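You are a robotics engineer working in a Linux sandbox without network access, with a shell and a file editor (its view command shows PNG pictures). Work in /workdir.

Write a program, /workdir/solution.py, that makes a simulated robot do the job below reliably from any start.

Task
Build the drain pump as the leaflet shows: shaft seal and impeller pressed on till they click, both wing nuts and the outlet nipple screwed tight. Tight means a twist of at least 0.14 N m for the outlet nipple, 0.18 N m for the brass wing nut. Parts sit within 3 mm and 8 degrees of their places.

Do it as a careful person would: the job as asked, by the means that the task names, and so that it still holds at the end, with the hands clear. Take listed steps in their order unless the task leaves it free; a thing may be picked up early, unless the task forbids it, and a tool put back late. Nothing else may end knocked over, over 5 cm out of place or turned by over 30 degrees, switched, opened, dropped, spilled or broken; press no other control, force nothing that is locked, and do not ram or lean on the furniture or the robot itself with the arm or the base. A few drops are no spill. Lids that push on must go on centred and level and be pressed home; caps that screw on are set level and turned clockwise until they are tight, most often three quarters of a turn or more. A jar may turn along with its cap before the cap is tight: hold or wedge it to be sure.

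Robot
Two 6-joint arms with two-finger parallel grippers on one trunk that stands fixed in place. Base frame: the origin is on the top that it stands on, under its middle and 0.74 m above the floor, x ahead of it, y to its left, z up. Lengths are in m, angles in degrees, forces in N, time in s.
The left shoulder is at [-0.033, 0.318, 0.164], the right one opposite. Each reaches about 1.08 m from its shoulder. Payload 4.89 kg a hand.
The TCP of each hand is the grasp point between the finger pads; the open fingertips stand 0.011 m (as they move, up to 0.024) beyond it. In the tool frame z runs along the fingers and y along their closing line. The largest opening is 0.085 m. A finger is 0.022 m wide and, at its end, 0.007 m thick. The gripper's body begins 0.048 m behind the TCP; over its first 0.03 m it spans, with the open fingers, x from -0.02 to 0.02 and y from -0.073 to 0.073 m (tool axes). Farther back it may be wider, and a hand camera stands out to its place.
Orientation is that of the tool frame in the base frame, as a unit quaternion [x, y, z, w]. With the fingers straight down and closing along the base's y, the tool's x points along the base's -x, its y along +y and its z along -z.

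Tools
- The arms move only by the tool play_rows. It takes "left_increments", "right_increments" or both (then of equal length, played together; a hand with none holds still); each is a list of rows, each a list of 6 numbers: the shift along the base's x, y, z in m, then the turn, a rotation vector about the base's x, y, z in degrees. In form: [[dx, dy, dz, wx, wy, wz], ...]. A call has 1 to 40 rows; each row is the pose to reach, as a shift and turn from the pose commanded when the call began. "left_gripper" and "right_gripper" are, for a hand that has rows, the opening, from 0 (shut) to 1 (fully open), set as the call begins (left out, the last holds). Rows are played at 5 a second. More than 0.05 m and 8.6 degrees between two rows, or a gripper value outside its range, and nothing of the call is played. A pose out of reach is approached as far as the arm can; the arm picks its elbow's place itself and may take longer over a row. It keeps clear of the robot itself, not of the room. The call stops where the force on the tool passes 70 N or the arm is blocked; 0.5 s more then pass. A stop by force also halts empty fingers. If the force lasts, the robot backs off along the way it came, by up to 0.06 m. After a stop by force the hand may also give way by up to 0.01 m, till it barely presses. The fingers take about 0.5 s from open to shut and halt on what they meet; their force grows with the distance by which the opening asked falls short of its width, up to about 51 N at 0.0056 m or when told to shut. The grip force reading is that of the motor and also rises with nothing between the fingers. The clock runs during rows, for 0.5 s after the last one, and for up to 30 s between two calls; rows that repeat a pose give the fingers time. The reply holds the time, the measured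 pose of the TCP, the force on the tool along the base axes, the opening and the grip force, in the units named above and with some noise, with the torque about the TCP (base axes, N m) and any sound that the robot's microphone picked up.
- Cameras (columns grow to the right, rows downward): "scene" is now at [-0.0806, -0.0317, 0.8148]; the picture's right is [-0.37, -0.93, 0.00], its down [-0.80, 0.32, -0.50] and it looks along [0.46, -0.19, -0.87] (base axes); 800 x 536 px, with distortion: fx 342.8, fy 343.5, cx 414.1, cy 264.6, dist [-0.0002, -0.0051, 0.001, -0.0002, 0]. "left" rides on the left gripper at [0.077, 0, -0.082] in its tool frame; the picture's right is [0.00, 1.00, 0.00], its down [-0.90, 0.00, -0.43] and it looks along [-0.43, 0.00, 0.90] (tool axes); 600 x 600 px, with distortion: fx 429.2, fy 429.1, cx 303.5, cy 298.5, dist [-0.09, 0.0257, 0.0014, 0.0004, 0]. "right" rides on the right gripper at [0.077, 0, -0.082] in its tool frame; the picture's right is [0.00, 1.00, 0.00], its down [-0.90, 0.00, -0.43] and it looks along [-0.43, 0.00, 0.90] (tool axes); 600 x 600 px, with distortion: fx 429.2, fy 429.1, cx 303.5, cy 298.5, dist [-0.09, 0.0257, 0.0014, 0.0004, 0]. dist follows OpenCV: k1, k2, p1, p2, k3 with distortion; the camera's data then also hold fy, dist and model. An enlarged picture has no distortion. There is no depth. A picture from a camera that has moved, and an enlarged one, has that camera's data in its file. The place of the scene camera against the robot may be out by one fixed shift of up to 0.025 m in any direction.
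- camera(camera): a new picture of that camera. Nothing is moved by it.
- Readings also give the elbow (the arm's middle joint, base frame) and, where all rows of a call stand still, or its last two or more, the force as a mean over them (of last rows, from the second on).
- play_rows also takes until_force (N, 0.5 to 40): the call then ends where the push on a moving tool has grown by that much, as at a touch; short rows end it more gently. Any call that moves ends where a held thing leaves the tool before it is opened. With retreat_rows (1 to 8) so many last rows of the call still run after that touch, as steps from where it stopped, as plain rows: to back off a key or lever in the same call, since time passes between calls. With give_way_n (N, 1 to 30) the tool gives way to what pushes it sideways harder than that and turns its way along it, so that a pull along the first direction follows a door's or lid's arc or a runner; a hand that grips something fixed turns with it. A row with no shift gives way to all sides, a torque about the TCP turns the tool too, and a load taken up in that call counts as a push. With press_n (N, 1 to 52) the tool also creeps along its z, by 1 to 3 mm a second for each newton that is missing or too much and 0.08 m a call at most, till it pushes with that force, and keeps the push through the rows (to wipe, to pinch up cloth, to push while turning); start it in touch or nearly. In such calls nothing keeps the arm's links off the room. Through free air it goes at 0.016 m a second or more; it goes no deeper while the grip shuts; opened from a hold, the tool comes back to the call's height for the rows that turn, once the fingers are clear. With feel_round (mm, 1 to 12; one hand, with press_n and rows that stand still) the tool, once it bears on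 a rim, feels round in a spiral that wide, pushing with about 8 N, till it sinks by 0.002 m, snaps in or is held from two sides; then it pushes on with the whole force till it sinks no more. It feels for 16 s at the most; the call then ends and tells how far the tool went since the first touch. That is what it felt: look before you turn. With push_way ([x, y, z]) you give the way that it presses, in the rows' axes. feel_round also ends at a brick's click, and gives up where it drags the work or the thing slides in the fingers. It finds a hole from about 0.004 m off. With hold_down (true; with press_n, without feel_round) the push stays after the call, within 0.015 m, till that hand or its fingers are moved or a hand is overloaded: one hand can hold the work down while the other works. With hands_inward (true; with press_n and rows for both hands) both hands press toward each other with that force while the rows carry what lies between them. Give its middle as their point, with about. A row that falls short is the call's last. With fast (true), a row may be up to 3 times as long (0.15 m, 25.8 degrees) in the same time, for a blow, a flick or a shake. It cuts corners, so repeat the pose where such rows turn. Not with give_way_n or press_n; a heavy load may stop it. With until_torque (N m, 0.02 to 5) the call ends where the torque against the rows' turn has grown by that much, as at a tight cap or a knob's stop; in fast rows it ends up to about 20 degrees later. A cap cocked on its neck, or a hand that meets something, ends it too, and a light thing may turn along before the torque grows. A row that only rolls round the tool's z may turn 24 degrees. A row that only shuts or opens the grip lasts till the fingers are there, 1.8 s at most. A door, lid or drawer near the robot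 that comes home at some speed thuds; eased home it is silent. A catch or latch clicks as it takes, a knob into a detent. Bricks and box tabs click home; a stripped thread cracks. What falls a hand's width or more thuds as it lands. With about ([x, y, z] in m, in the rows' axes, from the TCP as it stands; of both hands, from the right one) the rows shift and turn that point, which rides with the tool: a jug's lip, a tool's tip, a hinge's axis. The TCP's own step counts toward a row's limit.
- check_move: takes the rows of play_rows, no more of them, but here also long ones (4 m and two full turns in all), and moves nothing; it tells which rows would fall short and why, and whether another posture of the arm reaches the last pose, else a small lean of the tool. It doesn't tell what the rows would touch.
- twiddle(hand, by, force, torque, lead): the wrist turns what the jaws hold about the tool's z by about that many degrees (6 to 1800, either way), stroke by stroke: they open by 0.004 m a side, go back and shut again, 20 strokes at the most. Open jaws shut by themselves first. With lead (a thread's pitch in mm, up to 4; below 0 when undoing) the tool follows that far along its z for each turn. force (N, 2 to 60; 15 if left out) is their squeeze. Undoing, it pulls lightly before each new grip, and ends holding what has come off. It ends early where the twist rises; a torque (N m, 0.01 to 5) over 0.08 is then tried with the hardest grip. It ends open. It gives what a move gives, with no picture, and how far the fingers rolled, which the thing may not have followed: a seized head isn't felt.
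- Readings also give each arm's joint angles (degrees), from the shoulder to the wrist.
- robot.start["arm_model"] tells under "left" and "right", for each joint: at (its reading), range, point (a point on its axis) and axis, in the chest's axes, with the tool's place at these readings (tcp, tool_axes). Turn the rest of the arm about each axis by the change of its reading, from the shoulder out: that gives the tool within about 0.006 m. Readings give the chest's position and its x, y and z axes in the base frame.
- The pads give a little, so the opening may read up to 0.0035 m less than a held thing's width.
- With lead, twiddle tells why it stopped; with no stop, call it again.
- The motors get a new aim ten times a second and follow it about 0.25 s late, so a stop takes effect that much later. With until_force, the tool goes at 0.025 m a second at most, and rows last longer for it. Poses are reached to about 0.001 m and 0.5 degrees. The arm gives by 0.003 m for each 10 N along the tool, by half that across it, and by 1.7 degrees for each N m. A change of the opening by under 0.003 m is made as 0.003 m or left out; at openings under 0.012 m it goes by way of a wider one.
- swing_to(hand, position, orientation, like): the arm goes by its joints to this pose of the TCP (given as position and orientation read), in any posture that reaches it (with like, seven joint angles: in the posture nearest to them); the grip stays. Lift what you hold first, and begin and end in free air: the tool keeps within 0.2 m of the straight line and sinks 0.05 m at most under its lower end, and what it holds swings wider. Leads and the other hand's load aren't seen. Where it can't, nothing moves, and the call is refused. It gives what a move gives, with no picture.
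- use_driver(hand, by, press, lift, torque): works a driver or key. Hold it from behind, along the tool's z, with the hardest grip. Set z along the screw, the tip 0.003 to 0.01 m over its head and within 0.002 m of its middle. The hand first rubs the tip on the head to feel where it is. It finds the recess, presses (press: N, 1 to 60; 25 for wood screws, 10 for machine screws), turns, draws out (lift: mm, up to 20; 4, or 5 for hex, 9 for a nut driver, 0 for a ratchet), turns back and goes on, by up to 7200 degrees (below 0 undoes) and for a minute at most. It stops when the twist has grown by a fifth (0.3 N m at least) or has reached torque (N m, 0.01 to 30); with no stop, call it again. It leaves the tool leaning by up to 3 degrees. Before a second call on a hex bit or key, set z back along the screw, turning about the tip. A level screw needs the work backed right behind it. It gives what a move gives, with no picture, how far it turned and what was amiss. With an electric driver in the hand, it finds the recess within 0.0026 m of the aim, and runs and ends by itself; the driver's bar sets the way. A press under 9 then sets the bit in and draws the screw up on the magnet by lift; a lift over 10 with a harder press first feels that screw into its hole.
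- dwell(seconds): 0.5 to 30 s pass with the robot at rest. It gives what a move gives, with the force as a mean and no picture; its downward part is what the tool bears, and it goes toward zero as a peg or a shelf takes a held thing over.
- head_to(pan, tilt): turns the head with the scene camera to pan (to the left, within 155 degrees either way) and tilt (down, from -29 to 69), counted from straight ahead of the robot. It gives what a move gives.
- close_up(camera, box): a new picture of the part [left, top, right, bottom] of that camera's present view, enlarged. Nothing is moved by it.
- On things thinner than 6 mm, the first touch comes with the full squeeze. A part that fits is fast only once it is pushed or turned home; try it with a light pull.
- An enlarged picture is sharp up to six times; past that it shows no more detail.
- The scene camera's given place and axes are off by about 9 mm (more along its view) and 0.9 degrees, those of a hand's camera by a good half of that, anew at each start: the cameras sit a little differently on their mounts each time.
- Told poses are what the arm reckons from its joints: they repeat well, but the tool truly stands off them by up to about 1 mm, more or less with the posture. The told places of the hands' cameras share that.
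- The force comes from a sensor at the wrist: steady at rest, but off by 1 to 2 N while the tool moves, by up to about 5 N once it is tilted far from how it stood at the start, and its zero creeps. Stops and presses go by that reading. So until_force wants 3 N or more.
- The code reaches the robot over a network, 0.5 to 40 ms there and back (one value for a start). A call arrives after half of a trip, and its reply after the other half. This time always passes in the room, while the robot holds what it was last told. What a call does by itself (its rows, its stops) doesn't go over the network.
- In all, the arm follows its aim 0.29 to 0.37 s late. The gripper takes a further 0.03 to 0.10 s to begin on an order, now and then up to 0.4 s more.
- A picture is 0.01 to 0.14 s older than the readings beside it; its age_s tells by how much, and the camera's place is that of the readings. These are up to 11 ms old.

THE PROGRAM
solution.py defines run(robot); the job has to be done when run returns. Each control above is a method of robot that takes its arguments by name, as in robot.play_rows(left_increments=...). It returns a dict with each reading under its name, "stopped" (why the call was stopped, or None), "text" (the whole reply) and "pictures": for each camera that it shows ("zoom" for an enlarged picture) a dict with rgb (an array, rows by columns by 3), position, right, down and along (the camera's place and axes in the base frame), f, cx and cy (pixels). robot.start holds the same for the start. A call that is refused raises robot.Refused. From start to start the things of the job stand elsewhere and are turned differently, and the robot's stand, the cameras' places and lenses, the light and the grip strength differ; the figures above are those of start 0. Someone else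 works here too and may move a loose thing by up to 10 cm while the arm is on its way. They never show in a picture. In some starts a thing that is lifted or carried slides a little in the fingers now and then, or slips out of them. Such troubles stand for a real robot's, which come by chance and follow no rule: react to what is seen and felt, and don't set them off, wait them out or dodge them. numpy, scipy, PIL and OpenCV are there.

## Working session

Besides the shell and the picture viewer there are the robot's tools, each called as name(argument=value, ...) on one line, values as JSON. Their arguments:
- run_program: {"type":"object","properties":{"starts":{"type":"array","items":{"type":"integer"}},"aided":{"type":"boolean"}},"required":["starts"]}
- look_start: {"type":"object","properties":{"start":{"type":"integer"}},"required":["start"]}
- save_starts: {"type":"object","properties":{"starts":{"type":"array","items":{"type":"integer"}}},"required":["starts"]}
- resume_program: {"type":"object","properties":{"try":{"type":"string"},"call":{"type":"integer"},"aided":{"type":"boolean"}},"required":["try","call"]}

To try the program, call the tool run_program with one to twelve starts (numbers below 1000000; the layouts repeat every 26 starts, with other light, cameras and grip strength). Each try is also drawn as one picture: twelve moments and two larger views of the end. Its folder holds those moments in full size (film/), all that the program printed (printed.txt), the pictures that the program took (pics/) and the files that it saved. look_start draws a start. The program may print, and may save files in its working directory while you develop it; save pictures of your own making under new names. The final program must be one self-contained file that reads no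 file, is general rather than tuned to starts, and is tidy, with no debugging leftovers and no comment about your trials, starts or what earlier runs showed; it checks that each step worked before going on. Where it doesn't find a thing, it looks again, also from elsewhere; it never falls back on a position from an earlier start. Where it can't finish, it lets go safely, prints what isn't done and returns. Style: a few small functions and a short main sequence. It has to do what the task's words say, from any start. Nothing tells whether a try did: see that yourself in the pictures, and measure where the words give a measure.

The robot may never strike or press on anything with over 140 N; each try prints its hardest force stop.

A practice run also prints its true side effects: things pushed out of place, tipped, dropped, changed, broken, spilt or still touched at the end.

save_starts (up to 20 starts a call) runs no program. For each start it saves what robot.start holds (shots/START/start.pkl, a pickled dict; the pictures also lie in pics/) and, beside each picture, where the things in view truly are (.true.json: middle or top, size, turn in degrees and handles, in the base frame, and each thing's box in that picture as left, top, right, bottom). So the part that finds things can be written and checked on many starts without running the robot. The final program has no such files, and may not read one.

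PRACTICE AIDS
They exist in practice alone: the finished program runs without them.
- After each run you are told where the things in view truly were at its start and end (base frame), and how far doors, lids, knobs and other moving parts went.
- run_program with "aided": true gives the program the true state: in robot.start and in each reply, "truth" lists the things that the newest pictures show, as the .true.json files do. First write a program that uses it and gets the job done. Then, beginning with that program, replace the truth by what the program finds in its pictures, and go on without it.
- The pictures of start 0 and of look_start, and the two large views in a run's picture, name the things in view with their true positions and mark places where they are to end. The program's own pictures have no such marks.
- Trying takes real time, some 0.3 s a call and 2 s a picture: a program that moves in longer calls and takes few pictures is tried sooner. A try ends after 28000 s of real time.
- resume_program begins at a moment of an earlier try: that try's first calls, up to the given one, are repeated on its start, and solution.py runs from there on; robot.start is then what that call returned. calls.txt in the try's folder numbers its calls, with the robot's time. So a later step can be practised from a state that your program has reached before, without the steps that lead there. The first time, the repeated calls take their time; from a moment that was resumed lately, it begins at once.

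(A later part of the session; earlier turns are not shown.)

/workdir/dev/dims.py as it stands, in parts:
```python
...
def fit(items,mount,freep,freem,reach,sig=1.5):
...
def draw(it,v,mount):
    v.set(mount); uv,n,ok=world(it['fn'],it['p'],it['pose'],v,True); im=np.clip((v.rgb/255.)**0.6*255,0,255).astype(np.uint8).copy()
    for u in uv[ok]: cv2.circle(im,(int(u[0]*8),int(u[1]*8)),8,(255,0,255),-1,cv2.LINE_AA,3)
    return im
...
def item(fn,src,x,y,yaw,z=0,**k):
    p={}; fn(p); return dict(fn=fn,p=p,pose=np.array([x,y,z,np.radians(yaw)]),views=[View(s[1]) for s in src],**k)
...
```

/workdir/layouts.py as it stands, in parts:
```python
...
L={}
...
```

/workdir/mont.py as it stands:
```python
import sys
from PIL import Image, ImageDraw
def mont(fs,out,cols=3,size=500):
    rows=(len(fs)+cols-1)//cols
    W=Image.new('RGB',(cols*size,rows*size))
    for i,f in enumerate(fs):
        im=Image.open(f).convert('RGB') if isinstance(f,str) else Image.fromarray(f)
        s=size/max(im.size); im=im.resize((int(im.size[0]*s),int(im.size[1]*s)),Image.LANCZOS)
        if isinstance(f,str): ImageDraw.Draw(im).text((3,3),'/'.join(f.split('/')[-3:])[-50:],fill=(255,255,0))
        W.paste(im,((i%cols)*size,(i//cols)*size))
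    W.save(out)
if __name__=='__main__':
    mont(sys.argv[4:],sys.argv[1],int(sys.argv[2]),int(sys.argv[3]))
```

View /workdir/start0/pics/000_scene.png

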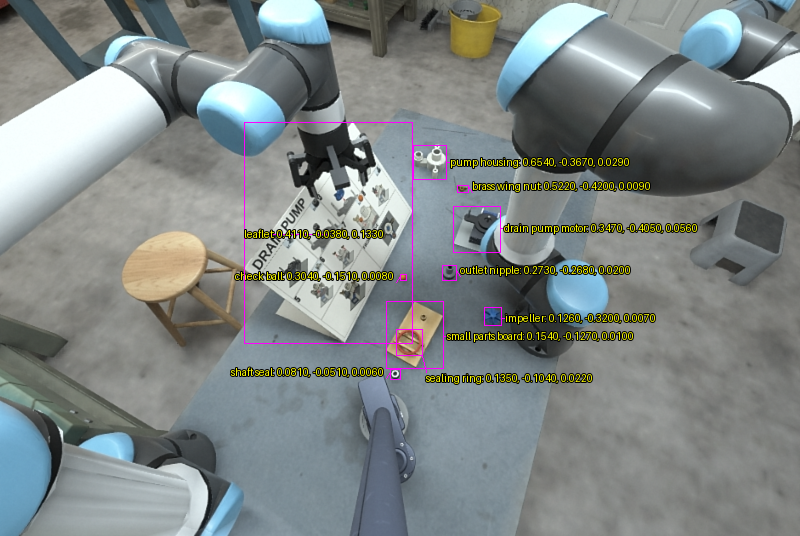

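```bash
cd /workdir; cat layouts.py | head -30; python3 -c "
from layouts import L
import numpy as np
for s in range(26):
    print(s,' '.join('%s(%.2f,%.2f,%.3f|%s)'%(t['name'].split()[-1][:5],*t['centre'],round(t.get('yaw',0))) if 'centre' in t else str(t) for t in L[s]))
" 2>&1 | cut -c1-420 | head -40
```

```text
import pickle,json,glob,numpy as np
L={}
for s in range(26):
    th={}
    for f in glob.glob(f'/workdir/shots/{s}/pics/*.true.json'):
        for x in json.load(open(f))['things']:
            th[(x['name'],tuple(x['centre']))]=x
    for f in glob.glob(f'/workdir/runs/00[89]_start{s}/survey.pkl'):
        for x in pickle.load(open(f,'rb'))[1]: th[(x['name'],tuple(x['centre']))]=x
    L[s]=list(th.values())
if __name__=='__main__':
    from PIL import Image, ImageDraw
    W=Image.new('RGB',(1400,1300),'white'); d=ImageDraw.Draw(W)
    P=lambda x,y:(500-y*1000,950-x*1000)
    col={'motor':'black','ring':'red','housing':'gray','ball':'orange','seal':'purple','impeller':'blue','nut':'olive','nipple':'green'}
    for c in ((0.06,0.42),(0.06,-0.42),(0,0)):
        for r in ((0.075,0.2,0.25) if c[0] else (0.05,)):
            u,v=P(*c); d.ellipse([u-r*1000,v-r*1000,u+r*1000,v+r*1000],outline='black')
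    for s in L:
        print(s,len(L[s]),end=' | ')
        for x in L[s]:
            n=x['name'].split()[-1]; c=x['centre']
            if n in col:
                u,v=P(c[0],c[1]); d.ellipse([u-4,v-4,u+4,v+4],fill=col[n]); d.text((u+5,v-5),str(s),fill=col[n])
            if n=='leaflet':
                a=np.radians(x['yaw']); e=np.array([np.cos(a),np.sin(a)])*0.21
                d.line([P(*(c[:2]+e)),P(*(c[:2]-e))],fill='lightgray')
    W.save('v/lay.png')
0 motor(0.35,-0.41,0.056|48) ring(0.14,-0.10,0.022|-50) housi(0.65,-0.37,0.029|154) ball(0.30,-0.15,0.008|-94) seal(0.08,-0.05,0.006|116) impel(0.13,-0.32,0.007|-23) nut(0.52,-0.42,0.009|57) nut(0.48,-0.58,0.009|113) nippl(0.27,-0.27,0.020|-44) leafl(0.41,-0.04,0.133|-43) board(0.15,-0.13,0.010|-50)
1 motor(0.34,-0.41,0.056|113) ring(0.08,-0.12,0.022|-26) housi(0.66,-0.45,0.029|126) ball(0.16,0.02,0.008|-65) seal(0.33,-0.20,0.006|156) impel(0.16,-0.25,0.007|117) nut(0.41,-0.61,0.009|-123) nut(0.47,-0.57,0.009|-33) nippl(0.26,-0.31,0.020|-124) leafl(0.48,-0.11,0.133|-44)
2 motor(0.31,-0.34,0.056|-43) ring(0.18,-0.01,0.022|-44) housi(0.52,-0.48,0.029|-7) ball(0.07,-0.28,0.008|179) seal(0.02,-0.22,0.006|-21) impel(0.18,-0.25,0.007|117) nut(0.57,-0.63,0.009|1) nut(0.32,-0.48,0.009|155) nippl(0.14,-0.33,0.020|-69) leafl(0.50,-0.17,0.133|-47) board(0.21,-0.03,0.010|-44)
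3 motor(0.26,-0.52,0.056|-168) ring(0.16,-0.15,0.022|-57) housi(0.65,-0.38,0.029|-148) ball(0.10,-0.11,0.008|-120) seal(0.29,-0.37,0.006|-63) impel(0.26,-0.27,0.007|143) nut(0.36,-0.33,0.009|168) nut(0.37,-0.47,0.009|-39) nippl(0.53,-0.51,0.020|-137) leafl(0.41,-0.09,0.133|-42) board(0.18,-0.18,0.010|-57)
4 motor(0.22,0.00,0.056|109) ring(-0.05,-0.22,0.022|86) housi(0.01,0.15,0.029|-113) ball(0.14,-0.12,0.008|-85) seal(0.13,0.12,0.006|4) impel(0.08,-0.18,0.007|168) nut(0.03,0.28,0.009|-79) nut(0.19,0.14,0.009|52) nippl(0.13,0.21,0.020|129)
5 motor(0.30,-0.38,0.056|29) ring(0.10,-0.20,0.022|-53) housi(0.60,-0.57,0.029|-98) ball(0.26,-0.13,0.008|177) seal(0.30,-0.03,0.006|-131) impel(0.20,-0.31,0.007|-18) nut(0.41,-0.42,0.009|-97) nut(0.45,-0.47,0.009|49) nippl(0.41,-0.30,0.020|-75) leafl(0.52,-0.18,0.133|-40)
6 motor(0.30,-0.25,0.056|129) ring(0.15,-0.09,0.022|-45) housi(0.71,-0.51,0.029|-88) ball(0.25,-0.08,0.008|-33) seal(0.20,0.01,0.006|-78) impel(0.00,-0.20,0.007|-4) nut(0.49,-0.55,0.009|145) nut(0.53,-0.39,0.009|-164) nippl(0.34,-0.41,0.020|-74) leafl(0.46,-0.09,0.133|-42) board(0.17,-0.11,0.010|-45)
7 motor(0.35,-0.42,0.056|39) ring(0.10,-0.07,0.022|-54) housi(0.52,-0.53,0.029|-18) ball(0.22,-0.18,0.008|40) seal(0.18,0.02,0.006|-175) impel(0.32,-0.28,0.007|58) nut(0.47,-0.37,0.009|158) nut(0.41,-0.65,0.009|130) nippl(0.37,-0.57,0.020|-144) leafl(0.48,-0.13,0.133|-41)
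8 motor(0.17,-0.29,0.056|-38) ring(0.16,-0.01,0.022|-48) ball(0.28,-0.21,0.008|155) impel(0.38,-0.26,0.007|-51) nippl(0.47,-0.39,0.020|142) leafl(0.47,-0.09,0.133|-43) board(0.18,-0.04,0.010|-48) housi(0.56,-0.69,0.029|-89) nut(0.36,-0.53,0.009|141) seal(0.03,-0.29,0.006|139) nut(0.33,-0.61,0.009|169)
9 motor(0.33,-0.36,0.056|132) ring(0.13,-0.04,0.022|-19) housi(0.71,-0.49,0.029|93) ball(0.05,-0.07,0.008|-82) seal(0.29,-0.17,0.006|108) impel(0.26,-0.23,0.007|89) nut(0.48,-0.42,0.009|-117) nut(0.54,-0.50,0.009|58) nippl(0.46,-0.35,0.020|-52) leafl(0.52,-0.18,0.133|-47) board(0.16,-0.05,0.010|-19)
10 motor(0.20,0.08,0.056|-93) ring(-0.03,-0.26,0.022|53) housi(0.17,0.30,0.029|-104) ball(0.10,-0.04,0.008|-38) seal(0.27,-0.13,0.006|167) impel(0.17,-0.10,0.007|59) nut(0.10,0.02,0.009|97) nut(0.04,0.28,0.009|162) nippl(0.07,0.13,0.020|-49)
11 motor(0.14,-0.28,0.056|-106) ring(-0.04,0.18,0.022|-18) housi(0.37,-0.29,0.029|137) impel(-0.09,-0.22,0.007|60) nut(0.26,-0.14,0.009|-39) nut(0.26,-0.38,0.009|-112) nippl(0.07,-0.15,0.020|-65) leafl(0.32,0.05,0.133|-51) ball(-0.11,-0.01,0.008|155) seal(0.07,0.03,0.006|-95)
12 motor(0.24,-0.42,0.056|75) ring(0.16,-0.19,0.022|-63) housi(0.44,-0.55,0.029|-112) ball(0.10,0.00,0.008|14) seal(0.27,-0.15,0.006|-173) impel(0.46,-0.35,0.007|175) nut(0.72,-0.58,0.009|34) nut(0.57,-0.49,0.009|-138) nippl(0.55,-0.41,0.020|12) leafl(0.50,-0.12,0.133|-48)
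13 motor(0.23,-0.17,0.056|-34) ring(0.06,0.14,0.022|-69) housi(0.59,-0.35,0.029|-31) ball(0.14,-0.29,0.008|30) seal(0.09,-0.14,0.006|-89) impel(0.16,-0.04,0.007|38) nut(0.11,-0.25,0.009|-111) nut(0.43,-0.40,0.009|-98) leafl(0.41,-0.03,0.133|-48) nippl(0.21,-0.42,0.020|-88)
14 motor(0.38,-0.49,0.056|-21) ring(0.09,-0.07,0.022|-63) housi(0.71,-0.51,0.029|172) ball(0.13,-0.27,0.008|-134) seal(0.23,-0.14,0.006|83) impel(0.28,-0.35,0.007|1) nut(0.34,-0.32,0.009|177) nut(0.43,-0.71,0.009|122) nippl(0.54,-0.53,0.020|144) leafl(0.49,-0.15,0.133|-44)
15 motor(0.30,-0.28,0.056|-157) ring(0.12,-0.06,0.022|-46) housi(0.56,-0.55,0.029|-21) ball(0.08,-0.13,0.008|126) seal(0.13,-0.31,0.006|-120) impel(0.28,0.09,0.007|-99) nut(0.44,-0.48,0.009|111) nut(0.52,-0.72,0.009|-147) leafl(0.47,-0.14,0.133|-43) nippl(0.20,-0.40,0.020|138)
16 motor(0.38,-0.54,0.056|49) ring(0.13,-0.10,0.022|-20) housi(0.58,-0.57,0.029|159) ball(0.27,-0.23,0.008|101) seal(0.28,-0.38,0.006|59) impel(0.06,-0.30,0.007|-48) nut(0.28,-0.28,0.009|-99) nut(0.38,-0.33,0.009|-25) nippl(0.67,-0.42,0.020|2) leafl(0.52,-0.15,0.133|-40) board(0.16,-0.11,0.010|-20)
17 motor(0.26,-0.41,0.056|144) ring(0.07,-0.10,0.022|-16) housi(0.58,-0.47,0.029|-116) ball(0.31,-0.16,0.008|73) seal(0.20,-0.17,0.006|173) impel(0.19,-0.26,0.007|-115) nut(0.44,-0.34,0.009|119) nut(0.38,-0.62,0.009|125) nippl(0.66,-0.59,0.020|-80) leafl(0.47,-0.11,0.133|-42)
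18 motor(0.23,-0.31,0.056|-145) ring(0.16,-0.09,0.022|-58) housi(0.68,-0.45,0.029|-97) ball(0.41,-0.31,0.008|-145) seal(0.43,-0.36,0.006|5) impel(0.09,-0.18,0.007|155) nut(0.49,-0.49,0.009|138) nut(0.34,-0.45,0.009|28) nippl(0.57,-0.55,0.020|-118) leafl(0.51,-0.15,0.133|-35) board(0.17,-0.11,0.010|-58)
19 motor(0.21,-0.34,0.056|-106) ring(0.13,-0.06,0.022|-9) housi(0.66,-0.52,0.029|134) ball(0.26,-0.44,0.008|-28) seal(0.21,-0.18,0.006|35) nut(0.48,-0.41,0.009|-123) nut(0.32,-0.40,0.009|27) nippl(0.60,-0.61,0.020|172) leafl(0.52,-0.16,0.133|-41) board(0.16,-0.06,0.010|-9) impel(0.09,-0.23,0.007|-134)
20 motor(0.32,-0.33,0.056|59) ring(0.16,-0.08,0.022|-42) housi(0.51,-0.40,0.029|68) ball(0.15,0.01,0.008|35) seal(0.24,-0.19,0.006|-92) impel(0.18,-0.21,0.007|135) nut(0.69,-0.56,0.009|30) nut(0.29,-0.52,0.009|54) nippl(0.36,-0.64,0.020|35) leafl(0.50,-0.11,0.133|-45) board(0.18,-0.10,0.010|-42)
21 motor(0.25,-0.39,0.056|-81) ring(0.15,-0.09,0.022|-53) housi(0.71,-0.43,0.029|-61) ball(0.24,-0.06,0.008|-29) seal(0.24,-0.23,0.006|-57) impel(-0.04,-0.29,0.007|-57) nut(0.54,-0.45,0.009|-119) nut(0.40,-0.43,0.009|-20) nippl(0.29,-0.59,0.020|-122) leafl(0.52,-0.15,0.133|-41) board(0.17,-0.11,0.010|-53)
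22 motor(0.32,-0.35,0.056|-163) ring(0.16,-0.09,0.022|-60) housi(0.62,-0.54,0.029|1) ball(0.29,-0.20,0.008|-163) seal(0.05,-0.16,0.006|-27) impel(0.13,-0.23,0.007|-80) nut(0.47,-0.73,0.009|33) nut(0.66,-0.67,0.009|-141) nippl(0.47,-0.49,0.020|79) leafl(0.51,-0.17,0.133|-43)
23 motor(0.35,-0.29,0.056|106) ring(0.17,-0.14,0.022|-35) housi(0.45,-0.50,0.029|-48) ball(0.23,-0.13,0.017|40) seal(0.27,-0.37,0.006|-142) impel(0.19,-0.33,0.007|39) nut(0.53,-0.70,0.009|150) nut(0.60,-0.64,0.009|30) nippl(0.45,-0.64,0.020|-49) leafl(0.50,-0.10,0.133|-42) board(0.20,-0.15,0.010|-35)
24 motor(0.34,-0.31,0.056|165) ring(0.12,-0.07,0.022|-35) housi(0.63,-0.53,0.029|-86) ball(0.30,-0.15,0.008|-139) seal(0.14,-0.30,0.006|-23) impel(0.04,-0.13,0.007|142) nut(0.23,-0.24,0.009|18) nut(0.39,-0.69,0.009|-85) nippl(0.45,-0.47,0.020|129) leafl(0.50,-0.12,0.133|-42) board(0.15,-0.08,0.010|-35)
25 motor(0.22,-0.37,0.056|-124) ring(0.24,-0.13,0.022|-47) housi(0.69,-0.46,0.029|92) ball(0.11,0.01,0.008|-169) impel(0.01,-0.31,0.007|113) nut(0.45,-0.58,0.009|-6) nut(0.58,-0.56,0.009|-8) nippl(0.39,-0.52,0.020|83) leafl(0.48,-0.10,0.133|-43) seal(0.30,-0.51,0.006|-123)
```

```bash
cd /workdir; cat solution.py; cat shots/0/pics/*scene.true.json 2>/dev/null | head -c 2500; ls shots/0 shots/0/pics
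```

```text
import numpy as np
from scipy.spatial.transform import Rotation as Rot
UP = np.array([0.0, 0.0, 1.0])
UPPER, FORE, OFFSET, WRIST, TOOL = 0.425, 0.392, 0.134, 0.1, 0.242
SIDE={'left':-1.0,'right':1.0}
SH={'left':np.array([0.06,0.42,0.164]),'right':np.array([0.06,-0.42,0.164])}
LIM=np.array([[-170,170],[-95,112],[2,164],[-66,273],[-170,170],[-175,175]],float)
def frames(h,q):
    q=np.radians(np.atleast_2d(q)); s=SIDE[h]
    c=lambda a:a[:,None]
    out=np.stack([np.cos(s*q[:,0]),np.sin(s*q[:,0]),0*q[:,0]],1)
    side=s*np.cross(UP,out)
    lean=lambda a:c(np.sin(a))*out+c(np.cos(a))*UP
    up,fore=lean(q[:,1]),lean(q[:,1]+q[:,2])
    a=q[:,1]+q[:,2]-q[:,3]
    link=lean(a+np.pi/2)
    z=c(np.cos(q[:,4]))*side+c(np.sin(q[:,4]))*lean(a+np.pi)
    n=np.cross(z,link)
    x=-c(np.cos(q[:,5]))*link-s*c(np.sin(q[:,5]))*n
    elbow=SH[h]+UPPER*up; w1=elbow+FORE*fore; w3=w1+OFFSET*side+WRIST*link
    return dict(side=side,up=up,fore=fore,link=link,elbow=elbow,w1=w1,w3=w3,p=w3+TOOL*z,R=np.stack([x,np.cross(z,x),z],2))
def ik(h,p,R,flip=False):
    p=np.atleast_2d(p); R=R.reshape(-1,3,3); s=SIDE[h]
    z=R[:,:,2]; x=R[:,:,0]
    w=p-TOOL*z-SH[h]
    with np.errstate(invalid='ignore'):
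        head=np.arctan2(w[:,1],w[:,0])-s*np.arcsin(OFFSET/np.hypot(w[:,0],w[:,1]))
        out=np.stack([np.cos(head),np.sin(head),0*head],1); side=s*np.cross(UP,out)
        dot=lambda a,b:(a*b).sum(1)
        q6=np.arccos(dot(z,side))*(-1 if flip else 1)
        a=np.arctan2(-dot(z,out)/np.sin(q6),-z[:,2]/np.sin(q6))
        link=np.cos(a)[:,None]*out-np.sin(a)[:,None]*UP
        r,hh=dot(w-WRIST*link,out),(w-WRIST*link)[:,2]
        q4=np.arccos((r*r+hh*hh-UPPER**2-FORE**2)/(2*UPPER*FORE))
        q2=np.arctan2(r,hh)-np.arctan2(FORE*np.sin(q4),UPPER+FORE*np.cos(q4))
        q7=np.arctan2(-s*dot(x,np.cross(z,link)),-dot(x,link))
    q=np.degrees(np.stack([s*head,q2,q4,q2+q4-a,q6,q7],1))
    q[:,0]=(q[:,0]+180)%360-180; q[:,3]=(q[:,3]+76)%360-76
    return q
def down(yaw):
    a=np.radians(yaw); c,s=np.cos(a),np.sin(a); o=0*a
    return np.moveaxis(np.array([[-c,-s,o],[-s,c,o],[o,o,o-1]]),[0,1],[-2,-1])
def caps(h,q,width=0.085):
    f=frames(h,q); S=SH[h]+0*f['side']; sd=f['side']; R=f['R']; p=f['p']
    T=lambda *v:p+R@np.array(v)
    w2=f['w1']+OFFSET*sd; z=R[:,:,2]
    C={'foot':(S-0.164*UP,S-0.15*UP,0.075),
       'base':(S-0.10*UP,S+0.02*UP,0.06),
       'shoulder':(S+0.038*sd,S+0.158*sd,0.06),
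       'upper':(S+0.138*sd,S+0.138*sd+0.4*f['up'],0.05),
       'elbow':(f['elbow']+0.027*sd,f['elbow']+0.147*sd,0.055),
       'fore':(f['elbow']+0.007*sd+0.01*f['fore'],f['w1']+0.007*sd,0.038),
       'w1':(f['w1']-0.013*sd,f['w1']+0.127*sd,0.04),
       'w2':(w2-0.02*f['link'],f['w3'],0.04),
       'w3':(f['w3']-0.02*z,f['w3']+0.06*z,0.04),
       'palm':(T(0,0,-0.15),T(0,0,-0.1),0.04),
       'knuckle':(T(0,-0.05,-0.06),T(0,0.05,-0.06),0.02),
       'f1':(T(0,width/2+0.012,-0.05),T(0,width/2+0.004,0.005),0.011),
       'f2':(T(0,-width/2-0.012,-0.05),T(0,-width/2-0.004,0.005),0.011),
       'cam':(T(0.04,0,-0.12),T(0.082,0,-0.095),0.015)}
    return C
def segdist(a0,a1,b0,b1):
    u,v,w=a1-a0,b1-b0,a0-b0
    d=lambda a,b:(a*b).sum(-1)
    A,B,C,D,E=d(u,u),d(u,v),d(v,v),d(u,w),d(v,w)
    s=np.clip((B*E-C*D)/(A*C-B*B+1e-12),0,1)
    t=np.clip((B*s+E)/(C+1e-12),0,1)
    s=np.clip((B*t-D)/(A+1e-12),0,1)
    return np.linalg.norm(w+s[...,None]*u-t[...,None]*v,axis=-1)
def joints(r,h): return np.delete(np.array(r[h+'_joint angles'],float),2)
import pickle,re
def run(robot):
    r=robot.start; h='right'
    T=r['truth']; out=[]
    def rel(h,P,Rs):
        p0=np.array(r[h+'_position']); R0=Rot.from_quat(r[h+'_orientation'])
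        return [list(np.r_[p-p0,(Rot.from_matrix(R)*R0.inv()).as_rotvec(degrees=True)]) for p,R in zip(P,Rs)]
    def goq(h,q1,**kw):
        nonlocal r
        q0=joints(r,h); n=int((np.abs(q1-q0)/[3,3,3,4,4,5]).max())+2
        F=frames(h,np.r_[np.linspace(q0,q1,n)[1:],[q1]*2]); n+=1
        for i in range(0,n,20):
            r=robot.play_rows(**{h+'_increments':rel(h,F['p'][i:i+20],F['R'][i:i+20])},**kw)
            if r['stopped']: print(h,q1.round(),joints(r,h),r['stopped']); return
    def qof(h,p,q7):
        q=ik(h,p,down(np.array(0.)))[0]; q[5]=q7; return q
    q=joints(r,'left'); goq('left',qof('left',np.array(r['left_position'])*[1,1,0]+[0,0,0.39],q[5])); goq('left',qof('left',[0.5,0.35,0.39],0))
    def view(name,target,size,q7,dist,tilt):
        yaw=(ik(h,target,down(np.array(0.)))[0][5]-q7)
        R=(Rot.from_euler('z',yaw,degrees=True)*Rot.from_euler('y',-tilt,degrees=True)).as_matrix()@down(np.array(0.))
        p=np.array(target)-R@np.array([-0.43,0,0.903])*dist-R@np.array([0.077,0,-0.082])
        q=ik(h,p,R)[0]
        if not ((q>LIM[:,0])&(q<LIM[:,1])).all(): print('skip',name,q7,tilt); return
        up=lambda q:qof(h,frames(h,q)['p'][0]*[1,1,0]+[0,0,max(0.2,p[2])],q[5])
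        if not out or out[-1][0]!=name or tilt or out[-1][4]: goq(h,up(joints(r,h))); goq(h,up(q))
        goq(h,q)
        half=min(size/dist*430,280)
        c=robot.close_up(camera=h,box=[int(303-half),int(298-half),int(303+half),int(298+half)])
        out.append((name,c['pictures']['zoom'],{a:b for a,b in c.items() if a not in('pictures',)},target,tilt))
    def at(n,z):
        c=[t for t in r['truth'] if t['name'].endswith(n)][0]['centre']; return np.array([c[0],c[1],z])
    view('housing',at('housing',0.04),0.08,0,0.2,0)
    hp=at('housing',0.04)+[0,0.0,0]
    for a in (-150,-60,30,120): view('housing',hp,0.075,a,0.19,0)
    for a in (-90,0,90): view('housing',hp,0.075,a,0.2,40)
    view('seal',at('seal',0.006),0.04,-60,0.17,0)
    sp=at('seal',0.006)
    for a in (-150,-60,40): view('seal',sp,0.02,a,0.17,0)
    view('seal',sp,0.02,-90,0.19,28)
    pickle.dump(out,open('views.pkl','wb'))
{"time_s": 0.0, "things": [{"name": "drain pump motor", "centre": [0.347, -0.405, 0.056], "size": [0.14, 0.11, 0.111], "yaw": 48.0, "tilt": 0, "foot_top_z": [0.0, 0.111], "box": [453, 206, 500, 252]}, {"name": "sealing ring", "centre": [0.135, -0.104, 0.022], "size": [0.058, 0.058, 0.005], "yaw": -50.0, "tilt": 0, "foot_top_z": [0.019, 0.024], "box": [396, 329, 422, 355]}, {"name": "pump housing", "centre": [0.654, -0.367, 0.029], "size": [0.12, 0.101, 0.058], "yaw": 154.0, "tilt": 0, "foot_top_z": [0.0, 0.058], "box": [413, 145, 446, 179]}, {"name": "check ball", "centre": [0.304, -0.151, 0.008], "size": [0.016, 0.016, 0.016], "yaw": -94.0, "tilt": 0, "foot_top_z": [0.0, 0.016], "box": [400, 274, 406, 280]}, {"name": "shaft seal", "centre": [0.081, -0.051, 0.006], "size": [0.02, 0.02, 0.012], "yaw": 116.0, "tilt": 0, "foot_top_z": [0.0, 0.012], "box": [390, 369, 400, 379]}, {"name":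 "impeller", "centre": [0.126, -0.32, 0.007], "size": [0.042, 0.042, 0.014], "yaw": -23.0, "tilt": 0, "foot_top_z": [0.0, 0.014], "box": [484, 307, 501, 325]}, {"name": "brass wing nut", "centre": [0.522, -0.42, 0.009], "size": [0.032, 0.015, 0.018], "yaw": 57.0, "tilt": 0, "foot_top_z": [0.0, 0.018], "box": [457, 185, 468, 192]}, {"name": "brass wing nut", "centre": [0.478, -0.576, 0.009], "size": [0.032, 0.015, 0.018], "yaw": 113.0, "tilt": 0, "foot_top_z": [0.0, 0.018]}, {"name": "outlet nipple", "centre": [0.273, -0.268, 0.02], "size": [0.034, 0.034, 0.04], "yaw": -44.0, "tilt": 0, "foot_top_z": [0.0, 0.04], "box": [442, 265, 456, 280]}, {"name": "leaflet", "centre": [0.411, -0.038, 0.133], "size": [0.42, 0.193, 0.265], "yaw": -43.0, "tilt": 0, "foot_top_z": [0.0, 0.265], "box": [244, 122, 412, 343]}, {"name": "small parts board", "centre": [0.154, -0.127, 0.01], "size": [0.14, 0.08, 0.019], "yaw": -50.0, "tilt": 0, "foot_top_z": [0.0, 0.019], "box": [386, 301, 443, 368]}]}shots/0:
pics
start.pkl

shots/0/pics:
000_left.json
000_left.png
000_left.true.json
000_right.json
000_right.png
000_right.true.json
000_scene.json
000_scene.png
000_scene.true.json
```

```bash
cd /workdir/dev; cat > dims3.py <<'E'
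from dims import *
mount,D=pickle.load(open('fit2.pkl','rb'))
H=item(housing,B[1:8],0,0,0); H['p'],H['pose']=D['housing']; print(H['p'])
H['p'].update(er=7.7,eh=3.5,ez=31.2,ww=1.8,wz=26,ez0=0,ex=52.4)
for r in(1.5,1.5,1,1,.7,.5,.4): _,e=fit([H],mount,True,False,r)
print({k:round(float(v),2) for k,v in H['p'].items()},e)
mont([draw(H,H['views'][i],mount) for i in(0,2,4,5)],'../v/a.png',2,600)
E
python3 dims3.py
```

```text
{'ex': np.float64(53.7562197346825), 'er': np.float64(5.940899596803281), 'ez': np.float64(28.027985973107295), 'eh': np.float64(5.7415511241558725), 'br': np.float64(29.377307815087025), 'bz': np.float64(31.208951728218956), 'sr': np.float64(15.100558357954455), 'sz': np.float64(57.48323869994759), 'sb': np.float64(10.853268922221156), 'oy': np.float64(-56.51679049806884), 'oz': np.float64(42.0217481659032), 'or': np.float64(12.490631789033031), 'ob': np.float64(9.04317432913156), 'cr': np.float64(16.241455952417397), 'cz': np.float64(31.159396497063778), 'z0': np.float64(-0.3676882224080727), 'ez0': np.float64(-4.191674753621394), 'ww': np.float64(0.9475389806956239), 'wz': np.float64(27.58867788583723), 'sw': np.float64(14.5), 'ow': np.float64(12.494189184614035)}
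{'ex': 52.45, 'er': 8.15, 'ez': 31.24, 'eh': 3.3, 'br': 29.36, 'bz': 31.22, 'sr': 15.1, 'sz': 57.49, 'sb': 10.86, 'oy': -56.5, 'oz': 42.02, 'or': 12.5, 'ob': 9.05, 'cr': 16.24, 'cz': 31.16, 'z0': -0.35, 'ez0': -0.38, 'ww': 0.94, 'wz': 27.6, 'sw': 14.5, 'ow': 12.49} 0.1587446983410344
```

View /workdir/v/a.png

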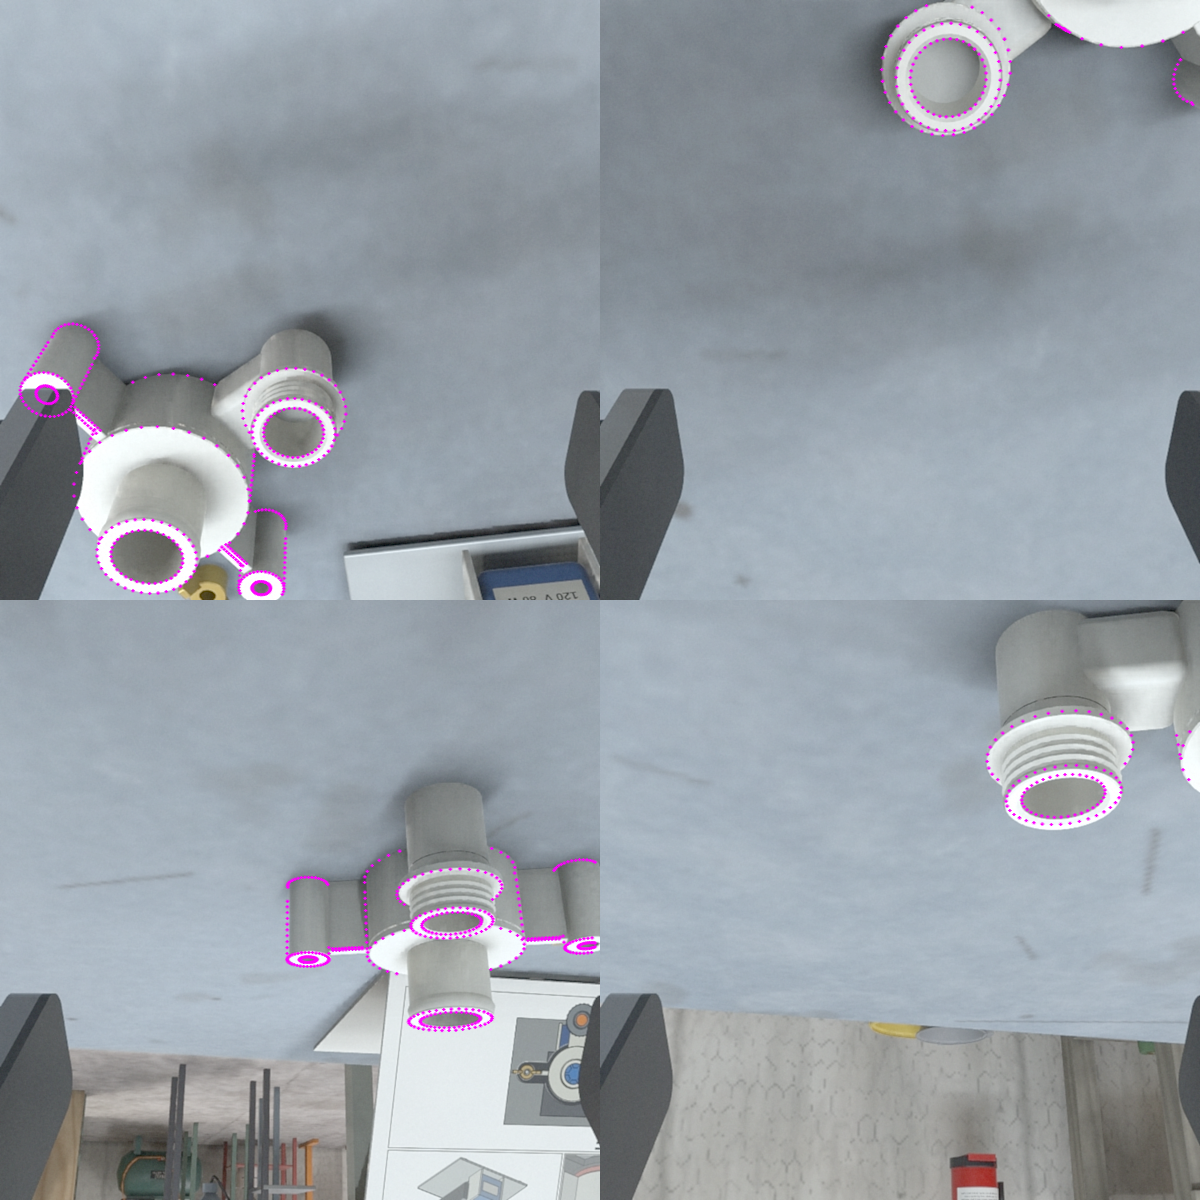

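```bash
cd /workdir
python3 -c "
import pickle
from mont import mont
ims=[]
for f in ('008_start8','008_start13','009_start4'):
    S,T=pickle.load(open('runs/%s/survey.pkl'%f,'rb'))
    print([(k,p['rgb'].shape,round(p['f'])) for k,p,r in S])
    ims+=[S[i][1]['rgb'] for i in (1,6,9)]
mont(ims,'v/a.png',3,520)
"
```

```text
[('scene', (536, 800, 3), 368), ('zoom', (538, 800, 3), 861), ('zoom', (538, 800, 3), 861), ('zoom', (538, 800, 3), 863), ('zoom', (538, 800, 3), 863), ('right', (600, 600, 3), 429), ('right', (600, 600, 3), 429), ('right', (600, 600, 3), 429), ('right', (600, 600, 3), 429), ('left', (600, 600, 3), 429), ('left', (600, 600, 3), 429)]
[('scene', (536, 800, 3), 396), ('zoom', (538, 800, 3), 928), ('zoom', (538, 800, 3), 928), ('zoom', (538, 800, 3), 930), ('zoom', (538, 800, 3), 930), ('right', (600, 600, 3), 429), ('right', (600, 600, 3), 429), ('right', (600, 600, 3), 429), ('right', (600, 600, 3), 429), ('left', (600, 600, 3), 429), ('left', (600, 600, 3), 429)]
[('scene', (536, 800, 3), 413), ('zoom', (538, 800, 3), 969), ('zoom', (538, 800, 3), 969), ('zoom', (538, 800, 3), 971), ('zoom', (538, 800, 3), 971), ('right', (600, 600, 3), 429), ('right', (600, 600, 3), 429), ('right', (600, 600, 3), 429), ('right', (600, 600, 3), 429), ('left', (600, 600, 3), 429), ('left', (600, 600, 3), 429)]
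```

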